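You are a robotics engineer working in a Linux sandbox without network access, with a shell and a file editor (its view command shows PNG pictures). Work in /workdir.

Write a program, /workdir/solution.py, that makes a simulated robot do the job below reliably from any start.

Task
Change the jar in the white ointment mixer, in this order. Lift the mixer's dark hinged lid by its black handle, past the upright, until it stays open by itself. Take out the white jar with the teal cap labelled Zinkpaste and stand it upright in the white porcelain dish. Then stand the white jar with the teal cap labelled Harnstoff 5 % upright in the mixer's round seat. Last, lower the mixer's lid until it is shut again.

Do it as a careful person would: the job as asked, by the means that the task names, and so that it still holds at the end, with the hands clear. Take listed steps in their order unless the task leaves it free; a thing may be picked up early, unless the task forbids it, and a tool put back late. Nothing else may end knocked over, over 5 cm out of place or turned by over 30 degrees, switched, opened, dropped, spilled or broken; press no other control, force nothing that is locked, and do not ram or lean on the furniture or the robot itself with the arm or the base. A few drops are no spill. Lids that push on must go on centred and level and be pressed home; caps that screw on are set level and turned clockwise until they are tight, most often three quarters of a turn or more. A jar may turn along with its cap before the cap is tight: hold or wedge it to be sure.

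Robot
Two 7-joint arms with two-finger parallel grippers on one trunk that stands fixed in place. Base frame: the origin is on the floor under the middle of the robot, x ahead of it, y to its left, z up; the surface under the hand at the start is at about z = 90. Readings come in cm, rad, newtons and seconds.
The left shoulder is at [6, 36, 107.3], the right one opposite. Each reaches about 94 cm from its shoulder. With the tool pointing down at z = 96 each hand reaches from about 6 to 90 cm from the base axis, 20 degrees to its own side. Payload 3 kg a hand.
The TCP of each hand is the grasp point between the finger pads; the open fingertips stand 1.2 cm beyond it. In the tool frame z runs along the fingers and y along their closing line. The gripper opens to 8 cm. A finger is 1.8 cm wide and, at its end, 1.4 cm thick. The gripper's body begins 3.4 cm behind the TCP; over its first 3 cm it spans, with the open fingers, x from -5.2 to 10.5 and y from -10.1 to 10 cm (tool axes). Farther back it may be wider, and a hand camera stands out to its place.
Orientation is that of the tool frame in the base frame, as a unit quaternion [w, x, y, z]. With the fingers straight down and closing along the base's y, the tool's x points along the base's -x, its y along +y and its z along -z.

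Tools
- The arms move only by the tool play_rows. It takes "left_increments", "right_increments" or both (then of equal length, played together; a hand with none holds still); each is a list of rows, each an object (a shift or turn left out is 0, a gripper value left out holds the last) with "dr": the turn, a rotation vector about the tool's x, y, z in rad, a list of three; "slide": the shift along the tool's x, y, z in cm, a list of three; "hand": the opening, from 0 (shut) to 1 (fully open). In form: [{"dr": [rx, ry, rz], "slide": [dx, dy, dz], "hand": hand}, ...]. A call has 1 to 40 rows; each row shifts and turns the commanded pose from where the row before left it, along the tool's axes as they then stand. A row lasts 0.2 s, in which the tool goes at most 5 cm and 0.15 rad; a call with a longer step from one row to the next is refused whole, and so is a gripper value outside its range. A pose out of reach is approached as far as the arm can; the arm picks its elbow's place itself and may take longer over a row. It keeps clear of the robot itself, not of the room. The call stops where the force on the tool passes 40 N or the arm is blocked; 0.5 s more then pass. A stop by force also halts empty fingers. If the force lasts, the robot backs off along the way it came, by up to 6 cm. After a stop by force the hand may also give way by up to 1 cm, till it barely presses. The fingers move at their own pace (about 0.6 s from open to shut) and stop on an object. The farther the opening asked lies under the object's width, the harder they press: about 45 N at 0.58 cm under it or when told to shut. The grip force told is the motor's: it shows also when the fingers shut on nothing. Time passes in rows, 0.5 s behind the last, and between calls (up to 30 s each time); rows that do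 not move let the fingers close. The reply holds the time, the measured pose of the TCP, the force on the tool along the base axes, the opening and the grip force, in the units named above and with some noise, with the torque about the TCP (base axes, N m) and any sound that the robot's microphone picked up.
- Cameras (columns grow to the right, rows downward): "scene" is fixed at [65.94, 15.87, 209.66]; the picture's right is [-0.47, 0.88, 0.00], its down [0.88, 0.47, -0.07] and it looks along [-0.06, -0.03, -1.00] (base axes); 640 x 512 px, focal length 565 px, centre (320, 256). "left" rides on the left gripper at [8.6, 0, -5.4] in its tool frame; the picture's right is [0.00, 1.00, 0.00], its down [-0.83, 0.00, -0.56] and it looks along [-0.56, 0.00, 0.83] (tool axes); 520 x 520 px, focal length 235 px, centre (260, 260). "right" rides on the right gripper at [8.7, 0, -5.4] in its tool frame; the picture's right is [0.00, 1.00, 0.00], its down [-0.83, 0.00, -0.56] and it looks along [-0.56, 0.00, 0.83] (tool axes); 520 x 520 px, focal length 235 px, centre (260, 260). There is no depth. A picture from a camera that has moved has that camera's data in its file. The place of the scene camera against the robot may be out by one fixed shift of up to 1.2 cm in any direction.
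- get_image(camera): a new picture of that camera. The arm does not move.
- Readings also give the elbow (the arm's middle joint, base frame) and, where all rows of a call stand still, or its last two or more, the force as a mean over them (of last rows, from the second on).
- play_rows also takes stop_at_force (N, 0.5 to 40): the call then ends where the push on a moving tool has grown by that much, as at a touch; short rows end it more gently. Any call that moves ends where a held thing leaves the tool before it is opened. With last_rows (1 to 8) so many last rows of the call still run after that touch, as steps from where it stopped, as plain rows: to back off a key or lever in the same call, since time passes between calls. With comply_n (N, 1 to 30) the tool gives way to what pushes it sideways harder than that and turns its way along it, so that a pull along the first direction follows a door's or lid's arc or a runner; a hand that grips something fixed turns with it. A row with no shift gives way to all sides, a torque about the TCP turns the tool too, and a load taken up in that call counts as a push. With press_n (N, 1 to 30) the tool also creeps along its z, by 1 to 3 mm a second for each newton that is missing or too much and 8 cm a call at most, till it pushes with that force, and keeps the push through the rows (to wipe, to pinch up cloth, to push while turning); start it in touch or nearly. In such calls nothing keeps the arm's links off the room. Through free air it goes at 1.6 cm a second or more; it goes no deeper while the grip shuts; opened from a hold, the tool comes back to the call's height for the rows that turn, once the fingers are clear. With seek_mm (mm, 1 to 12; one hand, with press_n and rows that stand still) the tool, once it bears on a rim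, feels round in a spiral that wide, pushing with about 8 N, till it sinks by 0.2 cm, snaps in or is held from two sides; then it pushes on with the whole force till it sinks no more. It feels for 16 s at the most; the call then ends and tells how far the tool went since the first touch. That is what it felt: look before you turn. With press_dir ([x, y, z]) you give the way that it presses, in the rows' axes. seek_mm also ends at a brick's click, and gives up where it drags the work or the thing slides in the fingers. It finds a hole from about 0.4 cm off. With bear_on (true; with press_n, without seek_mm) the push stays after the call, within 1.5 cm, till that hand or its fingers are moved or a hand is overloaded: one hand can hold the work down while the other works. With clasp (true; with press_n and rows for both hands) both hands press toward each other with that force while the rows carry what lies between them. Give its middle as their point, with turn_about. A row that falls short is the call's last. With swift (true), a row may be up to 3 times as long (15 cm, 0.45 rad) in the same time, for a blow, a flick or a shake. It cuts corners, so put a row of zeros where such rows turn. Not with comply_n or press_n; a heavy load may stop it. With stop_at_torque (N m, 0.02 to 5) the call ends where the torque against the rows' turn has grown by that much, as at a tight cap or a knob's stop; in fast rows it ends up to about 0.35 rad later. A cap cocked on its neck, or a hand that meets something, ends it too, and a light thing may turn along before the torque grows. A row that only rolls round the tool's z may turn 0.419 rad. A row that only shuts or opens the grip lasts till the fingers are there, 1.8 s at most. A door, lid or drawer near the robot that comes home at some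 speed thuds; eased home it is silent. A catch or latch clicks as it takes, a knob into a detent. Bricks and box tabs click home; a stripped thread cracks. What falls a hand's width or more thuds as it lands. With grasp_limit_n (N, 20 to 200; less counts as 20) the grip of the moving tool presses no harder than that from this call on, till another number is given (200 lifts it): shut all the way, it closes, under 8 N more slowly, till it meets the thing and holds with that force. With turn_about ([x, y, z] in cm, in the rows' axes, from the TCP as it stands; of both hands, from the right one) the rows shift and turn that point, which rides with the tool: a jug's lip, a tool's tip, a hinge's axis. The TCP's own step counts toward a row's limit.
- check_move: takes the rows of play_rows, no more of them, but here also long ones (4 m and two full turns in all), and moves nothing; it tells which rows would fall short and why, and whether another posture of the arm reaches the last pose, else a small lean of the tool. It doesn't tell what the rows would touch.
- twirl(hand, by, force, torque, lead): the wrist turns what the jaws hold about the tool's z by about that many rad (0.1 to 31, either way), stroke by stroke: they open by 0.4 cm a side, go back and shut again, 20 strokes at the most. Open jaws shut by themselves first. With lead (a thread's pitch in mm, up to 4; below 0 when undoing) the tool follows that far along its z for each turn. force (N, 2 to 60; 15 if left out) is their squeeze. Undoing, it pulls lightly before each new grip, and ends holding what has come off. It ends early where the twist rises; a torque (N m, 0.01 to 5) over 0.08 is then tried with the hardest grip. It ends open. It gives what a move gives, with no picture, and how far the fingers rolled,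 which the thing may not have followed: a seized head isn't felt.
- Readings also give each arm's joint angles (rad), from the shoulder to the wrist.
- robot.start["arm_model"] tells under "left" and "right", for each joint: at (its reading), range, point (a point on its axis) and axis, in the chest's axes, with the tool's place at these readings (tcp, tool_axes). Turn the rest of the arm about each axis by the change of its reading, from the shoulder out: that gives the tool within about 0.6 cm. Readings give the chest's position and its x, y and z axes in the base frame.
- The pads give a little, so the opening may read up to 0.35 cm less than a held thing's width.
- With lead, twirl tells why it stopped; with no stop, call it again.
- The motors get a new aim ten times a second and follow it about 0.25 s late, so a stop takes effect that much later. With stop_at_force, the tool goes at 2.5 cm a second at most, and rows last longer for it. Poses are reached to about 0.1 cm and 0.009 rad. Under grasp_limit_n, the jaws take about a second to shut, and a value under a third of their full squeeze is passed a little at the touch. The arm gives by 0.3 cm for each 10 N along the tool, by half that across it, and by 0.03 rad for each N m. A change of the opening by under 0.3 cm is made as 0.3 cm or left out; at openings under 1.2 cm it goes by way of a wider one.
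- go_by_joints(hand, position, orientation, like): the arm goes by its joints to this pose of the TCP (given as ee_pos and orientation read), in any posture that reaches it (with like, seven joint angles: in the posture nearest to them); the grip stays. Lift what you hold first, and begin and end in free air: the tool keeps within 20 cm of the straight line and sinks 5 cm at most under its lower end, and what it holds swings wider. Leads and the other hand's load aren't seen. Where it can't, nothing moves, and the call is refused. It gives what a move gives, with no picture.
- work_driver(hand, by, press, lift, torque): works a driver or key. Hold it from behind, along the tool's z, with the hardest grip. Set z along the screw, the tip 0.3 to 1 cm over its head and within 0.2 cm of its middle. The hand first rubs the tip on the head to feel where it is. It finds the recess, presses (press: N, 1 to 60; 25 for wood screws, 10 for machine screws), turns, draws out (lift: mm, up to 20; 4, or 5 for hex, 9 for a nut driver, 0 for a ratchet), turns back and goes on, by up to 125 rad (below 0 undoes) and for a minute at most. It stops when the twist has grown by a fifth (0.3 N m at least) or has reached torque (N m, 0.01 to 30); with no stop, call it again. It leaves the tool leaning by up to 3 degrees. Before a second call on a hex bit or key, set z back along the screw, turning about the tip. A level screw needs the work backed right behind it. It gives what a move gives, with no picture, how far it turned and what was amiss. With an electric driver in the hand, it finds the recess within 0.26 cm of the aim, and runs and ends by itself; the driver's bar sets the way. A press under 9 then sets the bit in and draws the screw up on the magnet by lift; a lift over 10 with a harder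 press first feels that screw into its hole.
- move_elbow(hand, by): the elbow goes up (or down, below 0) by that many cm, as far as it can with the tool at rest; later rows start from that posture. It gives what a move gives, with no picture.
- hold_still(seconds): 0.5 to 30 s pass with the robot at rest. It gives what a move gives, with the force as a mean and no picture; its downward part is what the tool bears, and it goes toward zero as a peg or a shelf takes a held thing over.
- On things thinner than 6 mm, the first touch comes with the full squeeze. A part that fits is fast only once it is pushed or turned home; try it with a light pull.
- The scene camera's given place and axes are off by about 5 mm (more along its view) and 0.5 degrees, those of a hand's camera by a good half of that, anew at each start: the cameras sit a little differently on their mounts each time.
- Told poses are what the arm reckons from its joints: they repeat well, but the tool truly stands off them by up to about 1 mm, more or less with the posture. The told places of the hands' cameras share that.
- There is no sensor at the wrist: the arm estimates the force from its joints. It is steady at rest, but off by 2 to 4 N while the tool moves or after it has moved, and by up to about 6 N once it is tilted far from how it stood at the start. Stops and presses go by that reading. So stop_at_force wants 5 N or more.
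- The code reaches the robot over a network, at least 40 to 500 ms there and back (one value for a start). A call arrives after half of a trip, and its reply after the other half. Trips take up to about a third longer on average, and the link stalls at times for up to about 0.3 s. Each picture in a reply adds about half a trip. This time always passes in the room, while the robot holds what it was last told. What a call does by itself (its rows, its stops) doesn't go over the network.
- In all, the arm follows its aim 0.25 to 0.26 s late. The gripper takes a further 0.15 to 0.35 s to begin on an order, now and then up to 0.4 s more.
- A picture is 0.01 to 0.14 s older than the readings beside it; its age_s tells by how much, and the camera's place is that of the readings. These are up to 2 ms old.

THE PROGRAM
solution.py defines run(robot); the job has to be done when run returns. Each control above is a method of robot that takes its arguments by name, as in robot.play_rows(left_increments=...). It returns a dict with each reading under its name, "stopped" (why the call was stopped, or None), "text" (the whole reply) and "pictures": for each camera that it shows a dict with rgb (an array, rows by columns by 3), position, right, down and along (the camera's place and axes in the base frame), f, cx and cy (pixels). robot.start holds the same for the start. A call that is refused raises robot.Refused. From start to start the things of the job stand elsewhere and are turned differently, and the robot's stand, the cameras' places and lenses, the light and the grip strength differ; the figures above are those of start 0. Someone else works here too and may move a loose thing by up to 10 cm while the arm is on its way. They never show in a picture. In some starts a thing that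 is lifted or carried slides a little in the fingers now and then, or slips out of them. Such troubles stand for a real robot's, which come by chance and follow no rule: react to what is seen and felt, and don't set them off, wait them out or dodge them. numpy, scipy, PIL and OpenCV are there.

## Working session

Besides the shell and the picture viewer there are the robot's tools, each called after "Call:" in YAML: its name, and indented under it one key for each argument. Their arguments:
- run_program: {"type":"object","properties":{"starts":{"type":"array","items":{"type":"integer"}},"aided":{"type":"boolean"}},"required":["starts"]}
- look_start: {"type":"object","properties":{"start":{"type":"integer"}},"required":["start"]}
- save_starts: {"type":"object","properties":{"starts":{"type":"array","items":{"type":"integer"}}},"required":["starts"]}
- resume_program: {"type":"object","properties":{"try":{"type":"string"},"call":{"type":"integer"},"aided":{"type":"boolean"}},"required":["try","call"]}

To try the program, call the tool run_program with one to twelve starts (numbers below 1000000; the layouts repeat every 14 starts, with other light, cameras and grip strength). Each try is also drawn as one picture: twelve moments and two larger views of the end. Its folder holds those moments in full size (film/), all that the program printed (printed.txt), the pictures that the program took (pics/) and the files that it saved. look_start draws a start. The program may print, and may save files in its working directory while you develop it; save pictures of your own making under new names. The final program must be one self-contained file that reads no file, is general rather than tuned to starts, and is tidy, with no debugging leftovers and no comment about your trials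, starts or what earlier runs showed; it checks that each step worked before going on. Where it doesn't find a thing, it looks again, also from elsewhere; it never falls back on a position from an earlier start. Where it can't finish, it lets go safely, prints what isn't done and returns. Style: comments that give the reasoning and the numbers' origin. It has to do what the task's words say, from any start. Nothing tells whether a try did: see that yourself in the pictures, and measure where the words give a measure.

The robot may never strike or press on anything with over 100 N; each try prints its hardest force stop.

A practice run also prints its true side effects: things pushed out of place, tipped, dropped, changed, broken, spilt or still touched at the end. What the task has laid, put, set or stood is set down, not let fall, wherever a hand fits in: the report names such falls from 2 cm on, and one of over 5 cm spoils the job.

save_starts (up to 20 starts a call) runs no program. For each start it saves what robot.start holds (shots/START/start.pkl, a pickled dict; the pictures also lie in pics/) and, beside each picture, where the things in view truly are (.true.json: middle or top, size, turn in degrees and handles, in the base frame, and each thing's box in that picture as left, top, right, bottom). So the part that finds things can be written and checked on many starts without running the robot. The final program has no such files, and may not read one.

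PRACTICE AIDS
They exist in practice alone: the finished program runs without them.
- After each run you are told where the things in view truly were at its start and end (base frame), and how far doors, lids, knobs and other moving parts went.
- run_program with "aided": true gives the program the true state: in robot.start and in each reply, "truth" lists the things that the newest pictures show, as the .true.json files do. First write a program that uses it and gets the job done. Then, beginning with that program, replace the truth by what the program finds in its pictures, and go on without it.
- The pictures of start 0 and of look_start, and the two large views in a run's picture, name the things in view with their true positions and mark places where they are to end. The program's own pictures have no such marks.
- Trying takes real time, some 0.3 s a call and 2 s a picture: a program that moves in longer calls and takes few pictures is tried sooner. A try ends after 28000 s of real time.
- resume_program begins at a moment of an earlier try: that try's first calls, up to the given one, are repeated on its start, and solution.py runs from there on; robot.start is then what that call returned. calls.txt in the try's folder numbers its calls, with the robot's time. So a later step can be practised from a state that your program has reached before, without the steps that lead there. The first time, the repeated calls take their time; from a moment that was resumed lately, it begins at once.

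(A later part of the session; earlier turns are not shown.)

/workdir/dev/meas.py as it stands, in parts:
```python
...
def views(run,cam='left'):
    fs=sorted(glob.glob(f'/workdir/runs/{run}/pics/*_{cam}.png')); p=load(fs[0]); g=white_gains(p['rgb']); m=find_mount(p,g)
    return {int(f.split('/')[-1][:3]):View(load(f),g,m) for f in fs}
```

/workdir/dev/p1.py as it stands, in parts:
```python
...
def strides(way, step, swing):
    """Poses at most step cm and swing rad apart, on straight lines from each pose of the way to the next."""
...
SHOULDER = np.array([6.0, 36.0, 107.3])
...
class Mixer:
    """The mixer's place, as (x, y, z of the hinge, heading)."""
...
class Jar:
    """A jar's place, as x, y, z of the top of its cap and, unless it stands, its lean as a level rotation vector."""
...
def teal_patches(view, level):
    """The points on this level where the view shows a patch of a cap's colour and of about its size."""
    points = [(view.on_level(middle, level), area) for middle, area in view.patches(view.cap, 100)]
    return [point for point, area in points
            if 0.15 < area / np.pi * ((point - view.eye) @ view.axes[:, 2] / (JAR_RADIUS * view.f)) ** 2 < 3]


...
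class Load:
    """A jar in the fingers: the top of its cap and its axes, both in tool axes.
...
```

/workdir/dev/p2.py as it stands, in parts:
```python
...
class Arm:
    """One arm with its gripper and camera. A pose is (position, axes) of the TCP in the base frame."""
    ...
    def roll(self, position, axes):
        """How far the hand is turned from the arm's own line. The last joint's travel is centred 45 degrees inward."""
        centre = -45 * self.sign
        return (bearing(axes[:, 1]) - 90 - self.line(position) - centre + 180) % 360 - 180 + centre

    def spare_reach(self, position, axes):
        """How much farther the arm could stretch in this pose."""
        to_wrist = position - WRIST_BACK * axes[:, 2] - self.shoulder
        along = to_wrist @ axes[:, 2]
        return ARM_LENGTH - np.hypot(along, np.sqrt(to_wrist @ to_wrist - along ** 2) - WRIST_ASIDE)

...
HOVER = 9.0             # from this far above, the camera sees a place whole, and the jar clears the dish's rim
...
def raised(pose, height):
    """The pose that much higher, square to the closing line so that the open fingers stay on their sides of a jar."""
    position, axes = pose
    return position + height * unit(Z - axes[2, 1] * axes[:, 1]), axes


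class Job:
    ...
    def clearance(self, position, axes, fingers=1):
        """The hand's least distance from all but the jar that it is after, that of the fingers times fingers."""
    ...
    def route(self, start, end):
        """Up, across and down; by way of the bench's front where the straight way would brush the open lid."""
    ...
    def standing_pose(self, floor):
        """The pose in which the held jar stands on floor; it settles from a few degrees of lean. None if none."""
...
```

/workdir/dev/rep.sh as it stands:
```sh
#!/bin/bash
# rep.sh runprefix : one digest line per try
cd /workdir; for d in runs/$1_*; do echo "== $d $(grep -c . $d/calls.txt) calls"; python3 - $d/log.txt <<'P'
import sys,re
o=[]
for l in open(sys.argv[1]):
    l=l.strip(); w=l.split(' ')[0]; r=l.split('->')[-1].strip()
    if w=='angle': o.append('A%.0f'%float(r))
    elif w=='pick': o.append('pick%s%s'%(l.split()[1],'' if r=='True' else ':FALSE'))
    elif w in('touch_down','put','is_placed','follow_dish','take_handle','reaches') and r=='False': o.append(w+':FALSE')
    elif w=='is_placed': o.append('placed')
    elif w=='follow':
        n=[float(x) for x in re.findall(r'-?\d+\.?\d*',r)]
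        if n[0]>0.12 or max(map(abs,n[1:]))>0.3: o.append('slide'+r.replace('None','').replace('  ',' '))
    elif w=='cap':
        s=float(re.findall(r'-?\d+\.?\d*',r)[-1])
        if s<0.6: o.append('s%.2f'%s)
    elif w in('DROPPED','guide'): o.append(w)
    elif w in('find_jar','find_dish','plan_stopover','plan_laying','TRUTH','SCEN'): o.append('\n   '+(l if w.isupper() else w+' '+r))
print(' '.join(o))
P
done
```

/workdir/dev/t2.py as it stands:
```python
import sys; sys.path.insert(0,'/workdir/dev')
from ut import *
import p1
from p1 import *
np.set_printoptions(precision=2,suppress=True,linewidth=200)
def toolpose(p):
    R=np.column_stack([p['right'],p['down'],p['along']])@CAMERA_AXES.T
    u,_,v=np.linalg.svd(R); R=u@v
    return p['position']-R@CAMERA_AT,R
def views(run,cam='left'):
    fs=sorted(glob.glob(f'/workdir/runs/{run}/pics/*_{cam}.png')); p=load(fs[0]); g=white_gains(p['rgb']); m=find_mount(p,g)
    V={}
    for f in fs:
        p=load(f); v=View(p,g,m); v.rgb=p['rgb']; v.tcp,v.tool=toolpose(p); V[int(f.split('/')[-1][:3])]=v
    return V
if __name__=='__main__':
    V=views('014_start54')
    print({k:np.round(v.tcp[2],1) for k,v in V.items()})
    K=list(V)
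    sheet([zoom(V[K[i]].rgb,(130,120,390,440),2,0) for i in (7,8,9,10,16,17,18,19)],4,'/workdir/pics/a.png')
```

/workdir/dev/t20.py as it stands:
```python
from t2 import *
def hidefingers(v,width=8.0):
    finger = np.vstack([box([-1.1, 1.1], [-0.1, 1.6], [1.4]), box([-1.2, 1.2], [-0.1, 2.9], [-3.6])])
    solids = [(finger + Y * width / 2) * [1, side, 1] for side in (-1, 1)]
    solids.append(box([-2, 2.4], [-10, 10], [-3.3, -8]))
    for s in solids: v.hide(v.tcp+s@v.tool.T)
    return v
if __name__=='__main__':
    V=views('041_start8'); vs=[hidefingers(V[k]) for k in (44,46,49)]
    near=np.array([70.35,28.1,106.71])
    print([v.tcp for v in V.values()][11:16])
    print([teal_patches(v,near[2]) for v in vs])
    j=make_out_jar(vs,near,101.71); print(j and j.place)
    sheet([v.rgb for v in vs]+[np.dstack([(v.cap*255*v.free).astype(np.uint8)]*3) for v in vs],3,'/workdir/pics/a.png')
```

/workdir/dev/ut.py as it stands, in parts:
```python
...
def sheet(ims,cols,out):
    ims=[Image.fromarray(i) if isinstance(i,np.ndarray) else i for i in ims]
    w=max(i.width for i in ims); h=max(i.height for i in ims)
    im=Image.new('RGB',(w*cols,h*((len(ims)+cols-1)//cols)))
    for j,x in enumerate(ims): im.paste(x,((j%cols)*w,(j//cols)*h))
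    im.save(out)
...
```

Call:
run_program:
  starts: [8,10,2,6]

```text
start 8: the program ran to its end; ended at 356 s after 201 calls; force stops 0; side effects: none; picture: runs/042_start8/film.png
truly, at the start (base frame, cm): ointment mixer lid middle [72.3, 30.0, 109.6], turned to -0.0 degrees (shut 0.0, open 100.0); catch dish top [84.7, 1.7, 90.7], turned 106.0 degrees; mixing jar middle [48.0, 11.0, 93.6], turned -90.0 degrees
truly, at the end (base frame, cm): ointment mixer lid middle [72.3, 30.0, 109.6], turned to -0.0 degrees (shut 0.0, open 100.0); mixing jar middle [84.6, 1.7, 94.3], turned 59.0 degrees; catch dish top [84.7, 1.7, 90.7], turned 105.0 degrees; ointment mixer start key middle [58.0, 28.0, 100.1], slid to -0.0 (shut 0.0, open 0.2); ointment mixer stop key middle [58.0, 23.5, 100.1], slid to -0.0 (shut 0.0, open 0.2)
truly, parts that move: ointment mixer lid turns from 0 (shut) to 100 (open) degrees: -0 at the start, -0 to 100 on the way, -0 at the end; ointment mixer stop key slides from 0 (shut) to 2 (open) mm: -0 at the start, -0 to -0 on the way, -0 at the end; ointment mixer start key slides from 0 (shut) to 2 (open) mm: -0 at the start, -0 to -0 on the way, -0 at the end; ointment mixer power switch turns from -12 (shut) to 12 (open) degrees: -12 at the start, -12 to -12 on the way, -12 at the end; ointment mixer time dial turns from 0 (shut) to 180 (open) degrees: 0 at the start, 0 to 0 on the way, 0 at the end; making bench first unit first drawer slides from 0 (shut) to 430 (open) mm: 0 at the start, 0 to 0 on the way, 0 at the end; mixer cup turns from 0 (shut) to 360 (open) degrees: -0 at the start, -0 to 1.6 on the way, 1.5 at the end; hotplate stirrer heat dial turns from 0 (shut) to 240 (open) degrees: 0 at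 the start, 0 to 0 on the way, 0 at the end
The jar slipped from the fingers.
The jar slipped from the fingers.
The jar is changed and the lid is shut.

start 10: the program ran to its end; ended at 182 s after 76 calls; force stops 0; side effects: cream jar tipped; picture: runs/042_start10/film.png
truly, at the start (base frame, cm): ointment mixer lid middle [77.3, 30.0, 109.6], turned to -0.0 degrees (shut 0.0, open 100.0); catch dish top [65.5, -5.6, 90.7], turned -91.0 degrees; mixing jar middle [53.0, 11.0, 93.6], turned -90.0 degrees; lid middle [53.0, 11.0, 96.8], turned -90.0 degrees
truly, at the end (base frame, cm): ointment mixer lid middle [94.5, 30.0, 115.8], turned to 100.0 degrees (shut 0.0, open 100.0); mixing jar middle [75.4, 47.2, 93.0], turned 90.0 degrees; catch dish top [65.5, -5.6, 90.7], turned -91.0 degrees; mixing jar middle [53.0, 11.0, 93.6], turned -90.0 degrees; mixer cup seat top [76.5, 30.0, 101.7], turned -90.0 degrees; lid middle [78.6, 47.2, 93.0], turned 90.0 degrees; mixer cup middle [76.5, 30.0, 101.4], turned to -0.2 degrees (shut 0.0, open 360.0); ointment mixer start key middle [63.0, 28.0, 100.1], slid to -0.0 (shut 0.0, open 0.2); ointment mixer middle [75.0, 30.0, 97.5], turned -90.0 degrees; ointment mixer stop key middle [63.0, 23.5, 100.1], slid to -0.0 (shut 0.0, open 0.2); ointment mixer time dial middle [59.0, 24.0, 96.0], turned to 0.0 degrees (shut 0.0, open 180.0); ointment mixer power switch middle [62.9, 18.5, 100.3], turned to -12.0 degrees (shut -12.0, open 12.0); making bench first unit first drawer middle [71.0, 33.0, 72.4], slid to 0.0 (shut 0.0, open 43.0); mortar middle [75.6, 86.0, 94.5], turned -60.0 degrees; lid middle [53.0, 11.0, 96.8], turned -90.0 degrees
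truly, parts that move: ointment mixer lid turns from 0 (shut) to 100 (open) degrees: -0 at the start, -0 to 100 on the way, 100 at the end; ointment mixer stop key slides from 0 (shut) to 2 (open) mm: -0 at the start, -0 to -0 on the way, -0 at the end; ointment mixer start key slides from 0 (shut) to 2 (open) mm: -0 at the start, -0 to -0 on the way, -0 at the end; ointment mixer power switch turns from -12 (shut) to 12 (open) degrees: -12 at the start, -12 to -12 on the way, -12 at the end; ointment mixer time dial turns from 0 (shut) to 180 (open) degrees: 0 at the start, 0 to 0 on the way, 0 at the end; making bench first unit first drawer slides from 0 (shut) to 430 (open) mm: 0 at the start, 0 to 0 on the way, 0 at the end; mixer cup turns from 0 (shut) to 360 (open) degrees: -0 at the start, -0.2 to -0 on the way, -0.2 at the end; hotplate stirrer heat dial turns from 0 (shut) to 240 (open) degrees: 0 at the start, 0 to 0 on the way, 0 at the end
The jar slipped from the fingers.
Stopped: the left hand was held up on its way. Not done: stand the Zinkpaste jar in the dish; stand the Harnstoff jar in the seat; shut the lid.

start 2: the program ran to its end; ended at 199 s after 138 calls; force stops 0; side effects: cream jar tipped; picture: runs/042_start2/film.png
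truly, at the start (base frame, cm): ointment mixer lid middle [72.3, 25.0, 109.6], turned to -0.0 degrees (shut 0.0, open 100.0); catch dish top [69.8, -3.5, 90.7], turned -176.0 degrees; mixing jar middle [48.0, 6.0, 93.6], turned -90.0 degrees; lid middle [48.0, 6.0, 96.8], turned -90.0 degrees; ointment mixer power switch middle [57.9, 13.5, 100.3], turned to -12.0 degrees (shut -12.0, open 12.0)
truly, at the end (base frame, cm): ointment mixer lid middle [89.5, 25.0, 115.8], turned to 100.0 degrees (shut 0.0, open 100.0); mixing jar middle [58.5, 6.2, 93.0], turned 179.0 degrees; catch dish top [69.8, -3.5, 90.7], turned -176.0 degrees; mixing jar middle [69.8, -3.4, 94.3], turned -130.0 degrees; mixer cup seat top [71.5, 25.0, 101.7], turned -90.0 degrees; ointment mixer start key middle [58.0, 23.0, 100.1], slid to -0.0 (shut 0.0, open 0.2); ointment mixer stop key middle [58.0, 18.5, 100.1], slid to -0.0 (shut 0.0, open 0.2); ointment mixer power switch middle [57.9, 13.5, 100.3], turned to -12.0 degrees (shut -12.0, open 12.0); ointment mixer time dial middle [54.0, 19.0, 96.0], turned to 0.0 degrees (shut 0.0, open 180.0); mixer cup middle [71.5, 25.0, 101.4], turned to 0.3 degrees (shut 0.0, open 360.0); urea jar middle [91.4, 27.8, 148.3], turned -100.0 degrees
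truly, parts that move: ointment mixer lid turns from 0 (shut) to 100 (open) degrees: -0 at the start, -0 to 100 on the way, 100 at the end; ointment mixer power switch turns from -12 (shut) to 12 (open) degrees: -12 at the start, -12 to -12 on the way, -12 at the end; ointment mixer stop key slides from 0 (shut) to 2 (open) mm: -0 at the start, -0 to -0 on the way, -0 at the end; ointment mixer start key slides from 0 (shut) to 2 (open) mm: -0 at the start, -0 to -0 on the way, -0 at the end; ointment mixer time dial turns from 0 (shut) to 180 (open) degrees: 0 at the start, 0 to 0 on the way, 0 at the end; making bench first unit first drawer slides from 0 (shut) to 430 (open) mm: 0 at the start, 0 to 0 on the way, 0 at the end; mixer cup turns from 0 (shut) to 360 (open) degrees: -0 at the start, -0 to 0.5 on the way, 0.3 at the end; hotplate stirrer heat dial turns from 0 (shut) to 240 (open) degrees: 0 at the start, 0 to 0 on the way, 0 at the end
The jar slipped from the fingers.
t163 [ 58.41  -0.89 102.1 ] stopped in row 3 (left hand): the held thing left the tool; the commanded pose is now the measured o
The jar slipped from the fingers.
Stopped: the jar is nowhere to be seen. Not done: stand the Harnstoff jar in the seat; shut the lid.

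start 6: the program ran to its end; ended at 334 s after 196 calls; force stops 0; side effects: none; picture: runs/042_start6/film.png
truly, at the start (base frame, cm): ointment mixer lid middle [72.3, 25.0, 109.6], turned to -0.0 degrees (shut 0.0, open 100.0); catch dish top [69.7, -5.0, 90.7], turned 132.0 degrees; mixing jar middle [48.0, 6.0, 93.6], turned -90.0 degrees
truly, at the end (base frame, cm): ointment mixer lid middle [72.3, 25.0, 109.6], turned to -0.0 degrees (shut 0.0, open 100.0); mixing jar middle [69.7, -5.0, 94.3], turned -150.0 degrees; catch dish top [69.7, -5.0, 90.7], turned 132.0 degrees; ointment mixer start key middle [58.0, 23.0, 100.1], slid to -0.0 (shut 0.0, open 0.2)
truly, parts that move: ointment mixer lid turns from 0 (shut) to 100 (open) degrees: -0 at the start, -0 to 100 on the way, -0 at the end; ointment mixer stop key slides from 0 (shut) to 2 (open) mm: -0 at the start, -0 to -0 on the way, -0 at the end; ointment mixer start key slides from 0 (shut) to 2 (open) mm: -0 at the start, -0 to -0 on the way, -0 at the end; ointment mixer power switch turns from -12 (shut) to 12 (open) degrees: -12 at the start, -12 to -12 on the way, -12 at the end; ointment mixer time dial turns from 0 (shut) to 180 (open) degrees: 0 at the start, 0 to 0 on the way, 0 at the end; making bench first unit first drawer slides from 0 (shut) to 430 (open) mm: 0 at the start, 0 to 0 on the way, 0 at the end; mixer cup turns from 0 (shut) to 360 (open) degrees: 0 at the start, -0.1 to 0.3 on the way, 0 at the end; hotplate stirrer heat dial turns from 0 (shut) to 240 (open) degrees: 0 at the start, 0 to 0 on the way, 0 at the end
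The jar slipped from the fingers.
The jar slipped from the fingers.
The jar is changed and the lid is shut.
```

```bash
cd /workdir; dev/rep.sh 042; echo; sed -n '/SCEN well/,$p' runs/042_start10/log.txt | cut -c1-170; echo; sed -n '/SCEN seat/,$p' runs/042_start2/log.txt | cut -c1-170 | tail -60; tail -45 runs/042_start2/log.txt | cut -c1-170
```

```text
== runs/042_start10 76 calls

   SCEN moved the dish [-8.17  0.55  0.  ] 
   SCEN moved the Harnstoff jar [-1.57 -1.39  0.  ] A-0 A85 guide A100 pick(10) 
   SCEN well [-2.01  0.63  0.  ] DROPPED 
   find_jar None [ 80.24  29.13 109.39  12.28  48.56] 
   plan_stopover (-75 [68.47 60.11 90.05]) pick(-75)
== runs/042_start2 138 calls

   SCEN moved the dish [9.28 2.18 0.  ] 
   SCEN moved the Harnstoff jar [ 5.18 -6.06  0.  ] A-0 A100 pick(25) 
   SCEN well [0.87 2.4  0.  ] DROPPED 
   find_jar None [ 70.28  21.42 109.46  41.35 -14.66] 
   plan_stopover (-10 [58.32 -0.9  89.91]) pick(-10) 
   find_jar None [48.04  6.   97.47  0.    0.  ] pick(25) 
   find_dish None follow_dish:FALSE placed s0.02 pick(10):FALSE 
   find_jar None [58.48 -0.97 97.47  0.    0.  ] pick(10) DROPPED
== runs/042_start6 196 calls

   SCEN moved the dish [-5.65 -2.53  0.  ] 
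   SCEN moved the Harnstoff jar [ 1.59 -3.34  0.  ] A-0 A100 pick(10) 
   SCEN well [-0.43 -2.32  0.  ] DROPPED 
   find_jar None [ 73.7   28.67 108.57 -50.39  29.96] 
   plan_stopover (-40 [53.36 -4.95 89.97]) pick(-40) 
   find_jar None [53.37 -4.93 97.53  0.    0.  ] pick(10) 
   find_dish None follow_dish:FALSE placed s0.02 pick(10):FALSE 
   find_jar None [48.03  6.01 97.55  0.    0.  ] pick(10) 
   SCEN seat [-1.28  2.06  0.  ] DROPPED 
   find_jar None [ 73.6   21.34 108.77  49.93  29.36] 
   plan_stopover (35 [58.38  3.04 89.97]) pick(35) 
   find_jar None [58.49  3.19 97.53  0.    0.  ] pick(10) placed placed A100 guide A71 A0
== runs/042_start8 201 calls

   SCEN moved the dish [-0.81  2.48  0.  ] 
   SCEN moved the Harnstoff jar [-1.63 -7.95  0.  ] A-0 A100 pick(35) 
   SCEN well [1.57 0.41 0.  ] DROPPED 
   find_jar None [ 67.43  29.11 109.14  10.92 -50.77] 
   plan_stopover (10 [63.42  3.99 90.  ]) pick(10) 
   find_jar None [63.51  3.87 97.5   0.    0.  ] pick(35) 
   find_dish None follow_dish:FALSE placed s0.00 pick(10):FALSE 
   find_jar None [48.03 10.95 97.5   0.    0.  ] pick(10) 
   SCEN seat [-1.95  3.62  0.  ] DROPPED 
   find_jar None [ 63.21  36.79 108.15 -29.85 -41.97] 
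   plan_stopover (-25 [53.43  8.02 90.  ]) pick(-25) 
   find_jar None [53.39  8.06 97.49  0.    0.  ] pick(10) placed placed A100 guide A71 A-0

SCEN well [-2.01  0.63  0.  ]
    t90 l [ 74.38  30.69 114.03] w 5.92 F [-0.9, -0.4, 0.5] q6 1.127 
    t92 l [ 74.39  30.69 114.03] w 7.99 F [-1.1, -0.9, 1.0] q6 1.127 
    t93 l [ 74.39  30.69 114.02] w 7.99 F [-1.1, -0.8, 1.0] q6 1.127 
DROPPED
    t94 l [ 74.39  30.69 114.02] w 7.99 F [-1.2, -0.9, 1.0] q6 1.127 
    t96 l [ 74.33  30.69 122.96] w 7.99 F [-0.2, 0.3, -0.5] q6 1.367 
carry (left 10 . .) -> False 
    t99 l [ 80.46  35.78 116.82] w 7.99 F [0.8, 0.6, 1.7] q6 1.508 
    t102 l [ 77.33  29.51 116.75] w 7.99 F [-0.4, 0.2, -0.9] q6 1.405 
    t105 l [ 79.29  22.64 116.77] w 7.99 F [-0.8, 0.3, 1.8] q6 1.508 
make_out_jar ([ 81.34  29.13 106.75] 101.75) -> [ 80.24  29.13 109.39  12.28  48.56] 
find_jar () -> None [ 80.24  29.13 109.39  12.28  48.56]
    t112 l [ 56.01  10.11 127.93] w 7.99 F [-0.6, -1.0, 0.8] q6 1.614 
    t115 l [ 59.94  35.07 128.03] w 7.99 F [0.2, -0.6, 0.7] q6 1.606 
reaches  -> True 
plan_stopover ([57.09 -4.78 90.76]) -> (-75 [68.47 60.11 90.05]) 
    t125 l [ 78.62  27.71 117.28] w 7.99 F [-1.2, -1.3, 1.3] q6 0.855 
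cap [ 80.24  29.13 109.39  12.28  48.56] -> ([ 80.34  29.12 109.42  11.66  46.09] [0.57 0.96 0.75 0.95])
    t128 l [ 78.8   28.62 112.86] w 7.99 F [-1.1, -0.4, 2.8] q6 0.672 
cap [ 80.34  29.12 109.42  11.66  46.09] -> ([ 80.34  29.12 109.44  11.57  45.76] [0.53 0.95 0.75 0.95 0.93])
    t132 l [ 78.98  29.44 108.43] w 7.99 F [-1.3, -0.7, 1.7] q6 0.562 
cap [ 80.34  29.12 109.44  11.57  45.76] -> ([ 80.33  29.11 109.45  11.48  45.63] [0.57 0.95 0.77 1.  ])
    t135 l [ 78.99  29.42 108.48] w 5.85 F [-0.8, -0.8, 1.6] q6 0.562 
pick (-75) -> True 
    t137 l [ 78.88  28.1  115.39] w 5.85 F [-0.1, -1.2, 2.0] q6 0.724 
follow  -> None -1.00 [0. 0. 0.]
    t147 l [ 72.84  36.73 115.62] w 5.85 F [0.6, -0.3, 0.5] q6 1.478 
    t156 l [ 67.58  44.51 115.11] w 5.85 F [-1.4, -0.3, 0.9] q6 2.327 
    t164 l [ 65.66  46.07 114.07] w 5.85 F [-1.6, -0.2, -0.4] q6 2.449 
    t165 l [ 65.52  46.23 113.96] w 5.85 F [-2.4, 0.1, -0.3] q6 2.454 
    t166 l [ 65.43  46.43 113.8 ] w 5.85 F [-1.5, 0.2, -0.9] q6 2.442 
    t168 l [ 63.47  47.55 115.58] w 5.85 F [-2.9, 1.3, 0.3] q6 2.503 
    t170 l [ 63.5   47.91 115.12] w 5.85 F [-2.1, -1.0, -0.8] q6 2.506 
    t177 l [ 63.69  47.89 103.27] w 5.85 F [-2.9, 3.9, -0.5] q6 2.054 stopped in row 32 (left hand): TOUCH
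    t179 l [ 63.66  47.74 103.27] w 7.99 F [-0.7, 1.7, 0.1] q6 2.049 
    t182 l [ 66.42  48.94 106.63] w 7.99 F [-1.4, -0.4, 1.3] q6 2.332 

    t137 l [ 69.72  -3.12 105.15] w 7.95 F [2.7, 0.6, -0.1] q6 0.649 
put (. .) -> True 
carry (left 25 . .) -> True 
    t138 l [ 69.82  -3.29 104.61] w 7.95 F [1.1, 1.6, -1.1] q6 0.642 
cap [69.85 -3.25 98.11  0.    0.  ] -> ([69.86 -3.33 98.19  0.    0.  ] [0.91])
follow_dish (.) -> True 
is_placed (. .) -> True 
    t142 l [ 53.14   0.19 103.93] w 7.95 F [1.3, 1.7, 1.3] q6 0.805 
cap [53.15  0.02 97.42  0.    0.  ] -> ([52.73 -0.16 97.42  0.    0.  ] [0.02])
    t142 l [ 53.13   0.02 104.05] w 7.95 F [0.1, 0.8, -0.7] q6 0.808 
pick (10) -> False 
carry (left 10 . None) -> False 
    t146 l [ 66.24   2.07 104.89] w 7.95 F [1.0, 0.0, -0.3] q6 1.122 
    t148 l [ 56.41   0.33 104.89] w 7.95 F [-0.3, 1.9, -0.3] q6 0.983 
    t151 l [ 58.21  -9.5  104.99] w 7.95 F [1.3, 0.1, 1.8] q6 1.129 
make_out_jar ([59.74 -1.98 94.91] 89.91) -> [58.48 -0.97 97.47  0.    0.  ] 
find_jar () -> None [58.48 -0.97 97.47  0.    0.  ]
    t154 l [ 58.51  -0.88 104.05] w 7.95 F [0.6, 1.5, 0.0] q6 0.876 
cap [58.48 -0.97 97.47  0.    0.  ] -> ([58.47 -0.92 97.45  0.    0.  ] [1.])
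    t157 l [58.35 -0.97 99.6 ] w 7.95 F [0.5, 1.1, 0.3] q6 0.787 
cap [58.47 -0.92 97.45  0.    0.  ] -> ([58.47 -0.93 97.45  0.    0.  ] [1. 1.])
    t160 l [58.44 -0.94 95.01] w 7.95 F [-0.7, 0.4, 0.0] q6 0.705 
cap [58.47 -0.93 97.45  0.    0.  ] -> ([58.49 -0.89 97.48  0.    0.  ] [0.79])
    t162 l [58.45 -0.94 95.01] w 5.9 F [-0.5, 0.7, 0.2] q6 0.705 
pick (10) -> True 
    t163 l [ 58.41  -0.89 102.1 ] w 4.9 F [0.2, -0.1, -0.8] q6 0.836 stopped in row 3 (left hand): the held thing left the tool; the commanded pose is now the measured on
    t164 l [ 58.43  -0.91 102.11] w 0.0 F [-0.2, 0.4, -1.3] q6 0.838 
DROPPED
    t166 l [ 58.43  -0.9  102.11] w 8.0 F [-0.2, 0.2, -1.2] q6 0.838 
    t167 l [ 58.46  -0.85 111.09] w 8.0 F [-0.6, 0.1, -2.1] q6 1.025 
carry (left 10 . None) -> False 
    t170 l [ 60.19  14.45 108.41] w 8.0 F [1.5, 0.6, 0.5] q6 1.009 
    t173 l [ 54.41  11.37 104.86] w 8.0 F [1.3, 0.1, 0.0] q6 0.897 
    t176 l [ 57.37   2.   104.92] w 8.0 F [1.8, 0.8, 1.1] q6 0.993 
make_out_jar ([57.94  9.56 94.91] 89.91) -> None 
    t181 l [ 73.79  33.27 116.61] w 8.0 F [1.0, -0.4, 1.1] q6 1.34 
    t183 l [ 66.07  27.27 116.67] w 8.0 F [1.7, 0.7, 1.4] q6 1.236 
    t184 l [ 71.88  19.28 116.59] w 8.0 F [-0.6, 0.6, 1.1] q6 1.37 
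make_out_jar ([ 69.95  26.69 106.61] 101.61) -> None 
    t186 l [ 55.95  10.08 127.97] w 8.0 F [-0.6, 0.3, 0.5] q6 1.618 
    t189 l [ 59.95  34.98 127.96] w 8.0 F [-0.1, -1.6, -0.4] q6 1.602 
    t192 l [ 50.02  -7.99 128.04] w 8.0 F [2.3, 0.9, -0.6] q6 1.74 
    t195 l [ 47.99  25.02 128.  ] w 8.0 F [1.4, 0.7, 0.9] q6 1.623 
    t196 l [ 48.02  24.98 128.01] w 8.0 F [1.5, 0.2, 1.0] q6 1.623 
    t199 l [ 48.04  25.03 136.04] w 8.0 F [0.9, 0.7, -1.3] q6 1.826 
```

```bash
cd /workdir; ls runs/042_start10; tail -12 runs/042_start10/calls.txt; cd dev; cat > t26.py <<'E'
from t20 import *
V=views('042_start2'); K=[k for k,v in V.items() if min(np.linalg.norm(v.tcp-p) for p in ([60.19,14.45,108.41],[54.41,11.37,104.86],[57.37,2,104.92]))<0.3]
print(K); vs=[hidefingers(V[k]) for k in K]
near=np.array([57.94,9.56,94.91])
print([teal_patches(v,near[2]) for v in vs])
sheet([cv2.resize(x,None,fx=.7,fy=.7) for x in [v.rgb for v in vs]+[np.dstack([(v.cap*255*v.free).astype(np.uint8)]*3) for v in vs]],3,'/workdir/pics/a.png')
E
python t26.py
```

```text
calls.txt
film
film.png
log.txt
pics
printed.txt
solution.py
65 137.1 s play_rows
66 137.5 s get_image
67 146.7 s play_rows
68 156.1 s play_rows
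69 163.5 s play_rows
70 165.0 s play_rows
71 166.2 s play_rows
72 168.3 s play_rows
73 169.8 s play_rows
74 177.2 s play_rows
75 178.7 s play_rows
76 181.5 s play_rows
[138, 141, 143]
[[array([60.28, 24.96, 94.91]), array([94.26, 32.11, 94.91]), array([72.82, -4.93, 94.91])], [array([56.49,  9.58, 94.91]), array([74.43, -7.47, 94.91])], [array([57.46,  9.52, 94.91]), array([73.62, -5.27, 94.91])]]
```

View /workdir/pics/a.png

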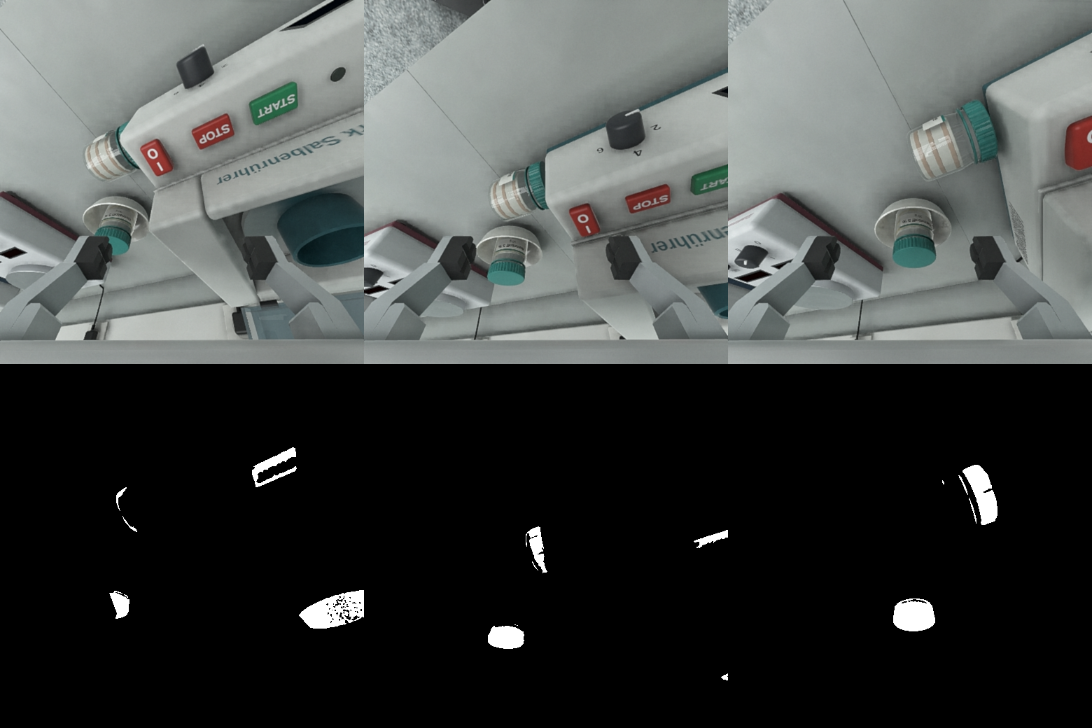

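View /workdir/runs/042_start10/film.png

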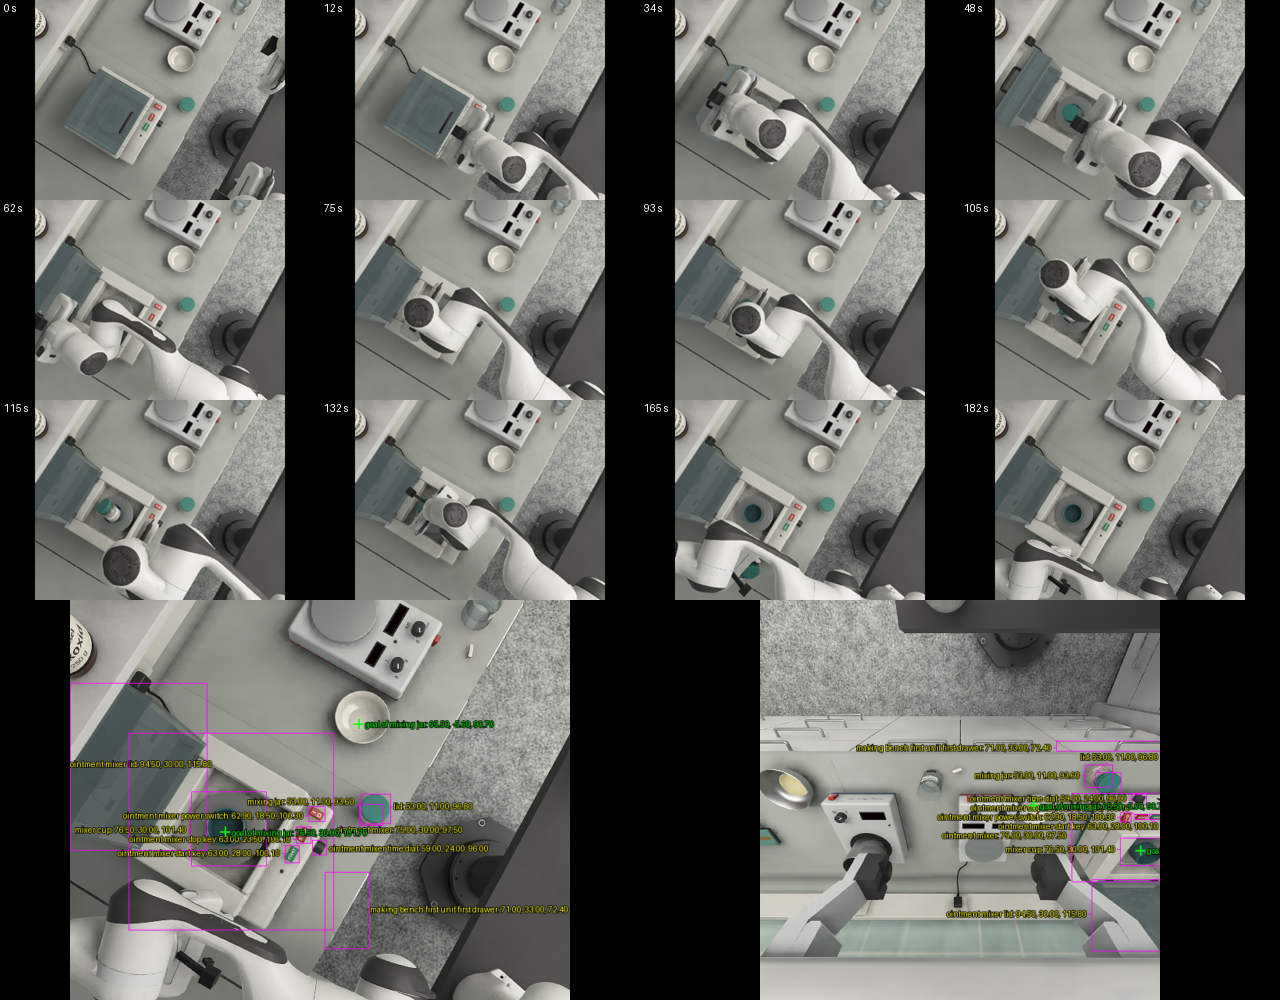

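```bash
cd /workdir/dev; cat p1.py p2.py > sol_off.py; cat > t27.py <<'E'
from t2 import views, np
from sol_off import *
V=views('042_start10'); k=max(V); v=V[k]; print(k,v.tcp)
def mkarm(side):
    a=Arm.__new__(Arm); a.side=side; a.sign=1 if side=='left' else -1; a.shoulder=SHOULDER*[1,a.sign,1]; a.load=None; return a
job=Job.__new__(Job); job.arms=[mkarm('left'),mkarm('right')]; arm=job.arm=job.arms[0]
job.mixer=Mixer([88.5,30,105.55,0]); job.dish=np.array([57.09,-4.78,90.76]); job.other_jar=Jar([51.4,9.6,97.5]); job.balks=[]
job.jar=Jar([80.34,29.12,109.44,11.57,45.76])
arm.position,arm.axes=np.array([78.99,29.42,108.48]),v.tool
arm.load=Load(arm,job.jar,V[sorted(V)[-2]])
arm.position=np.array([78.88,28.1,115.39])
pose=job.standing_pose(np.array([68.47,60.11,90.05]))
way=[arm.pose,*job.route(arm.pose,raised(pose,HOVER))]
for p,a in way: print('W',p,a[:,2],'roll %.0f spare %.1f'%(arm.roll(p,a),arm.spare_reach(p,a)))
for p,a in strides(way,3,0.2): print(p,a[:,2],'roll %.0f spare %.1f clear %.1f'%(arm.roll(p,a),arm.spare_reach(p,a),job.clearance(p,a)))
E
python t27.py
```

```text
85 [ 78.84  28.02 115.45]
W [ 78.88  28.1  115.39] [ 0.49  0.12 -0.86] roll -178 spare 11.1
W [ 78.88  28.1  115.66] [ 0.49  0.12 -0.86] roll -178 spare 11.0
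W [ 78.88  28.1  115.66] [ 0.49  0.12 -0.86] roll -178 spare 11.0
W [ 68.2   42.63 115.66] [-0.44  0.25 -0.86] roll -53 spare 0.9
W [ 68.46  58.33 115.66] [-0.   -0.82 -0.57] roll 70 spare 1.5
W [ 68.46  58.33 115.66] [-0.   -0.82 -0.57] roll 70 spare 1.5
W [ 68.46  58.33 105.66] [-0.   -0.82 -0.57] roll 70 spare 3.9
[ 78.88  28.1  115.39] [ 0.49  0.12 -0.86] roll -178 spare 11.1 clear 1.7
[ 78.88  28.1  115.66] [ 0.49  0.12 -0.86] roll -178 spare 11.0 clear 1.7
[ 77.99  29.31 115.66] [ 0.46  0.21 -0.86] roll -168 spare 11.1 clear 2.2
[ 77.1   30.52 115.66] [ 0.41  0.3  -0.86] roll -157 spare 10.8 clear 2.9
[ 76.21  31.73 115.66] [ 0.34  0.37 -0.86] roll -147 spare 10.3 clear 3.8
[ 75.32  32.94 115.66] [ 0.26  0.43 -0.86] roll -136 spare 9.5 clear 5.1
[ 74.43  34.15 115.66] [ 0.17  0.48 -0.86] roll -126 spare 8.4 clear 4.9
[ 73.54  35.37 115.66] [ 0.07  0.5  -0.86] roll -115 spare 7.3 clear 4.7
[ 72.65  36.58 115.66] [-0.03  0.5  -0.86] roll -105 spare 6.0 clear 4.7
[ 71.76  37.79 115.66] [-0.13  0.49 -0.86] roll -95 spare 4.8 clear 4.7
[ 70.87  39.   115.66] [-0.23  0.45 -0.86] roll -84 spare 3.6 clear 4.9
[ 69.98  40.21 115.66] [-0.31  0.4  -0.86] roll -74 spare 2.5 clear 5.1
[ 69.09  41.42 115.66] [-0.38  0.33 -0.86] roll -64 spare 1.6 clear 5.4
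[ 68.2   42.63 115.66] [-0.44  0.25 -0.86] roll -53 spare 0.9 clear 4.6
[ 68.23  43.94 115.66] [-0.52  0.15 -0.84] roll -43 spare -1.2 clear 2.5
[ 68.25  45.25 115.66] [-0.59  0.05 -0.81] roll -33 spare -3.0 clear 2.0
[ 68.27  46.56 115.66] [-0.62 -0.07 -0.78] roll -22 spare -4.5 clear 2.3
[ 68.29  47.86 115.66] [-0.64 -0.19 -0.75] roll -12 spare -5.5 clear 2.1
[ 68.31  49.17 115.66] [-0.63 -0.31 -0.71] roll -1 spare -6.1 clear 3.0
[ 68.33  50.48 115.66] [-0.59 -0.43 -0.68] roll 10 spare -6.2 clear 3.2
[ 68.36  51.79 115.66] [-0.54 -0.54 -0.65] roll 20 spare -5.8 clear 4.1
[ 68.38  53.1  115.66] [-0.46 -0.63 -0.62] roll 30 spare -4.9 clear 5.8
[ 68.4   54.41 115.66] [-0.36 -0.71 -0.6 ] roll 40 spare -3.7 clear 7.9
[ 68.42  55.71 115.66] [-0.25 -0.77 -0.59] roll 50 spare -2.2 clear 10.5
[ 68.44  57.02 115.66] [-0.13 -0.81 -0.58] roll 60 spare -0.4 clear 13.6
[ 68.46  58.33 115.66] [-0.   -0.82 -0.57] roll 70 spare 1.5 clear 16.6
[ 68.46  58.33 113.16] [-0.   -0.82 -0.57] roll 70 spare 2.2 clear 15.2
[ 68.46  58.33 110.66] [-0.   -0.82 -0.57] roll 70 spare 2.9 clear 14.0
[ 68.46  58.33 108.16] [-0.   -0.82 -0.57] roll 70 spare 3.4 clear 13.2
[ 68.46  58.33 105.66] [-0.   -0.82 -0.57] roll 70 spare 3.9 clear 12.8
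```

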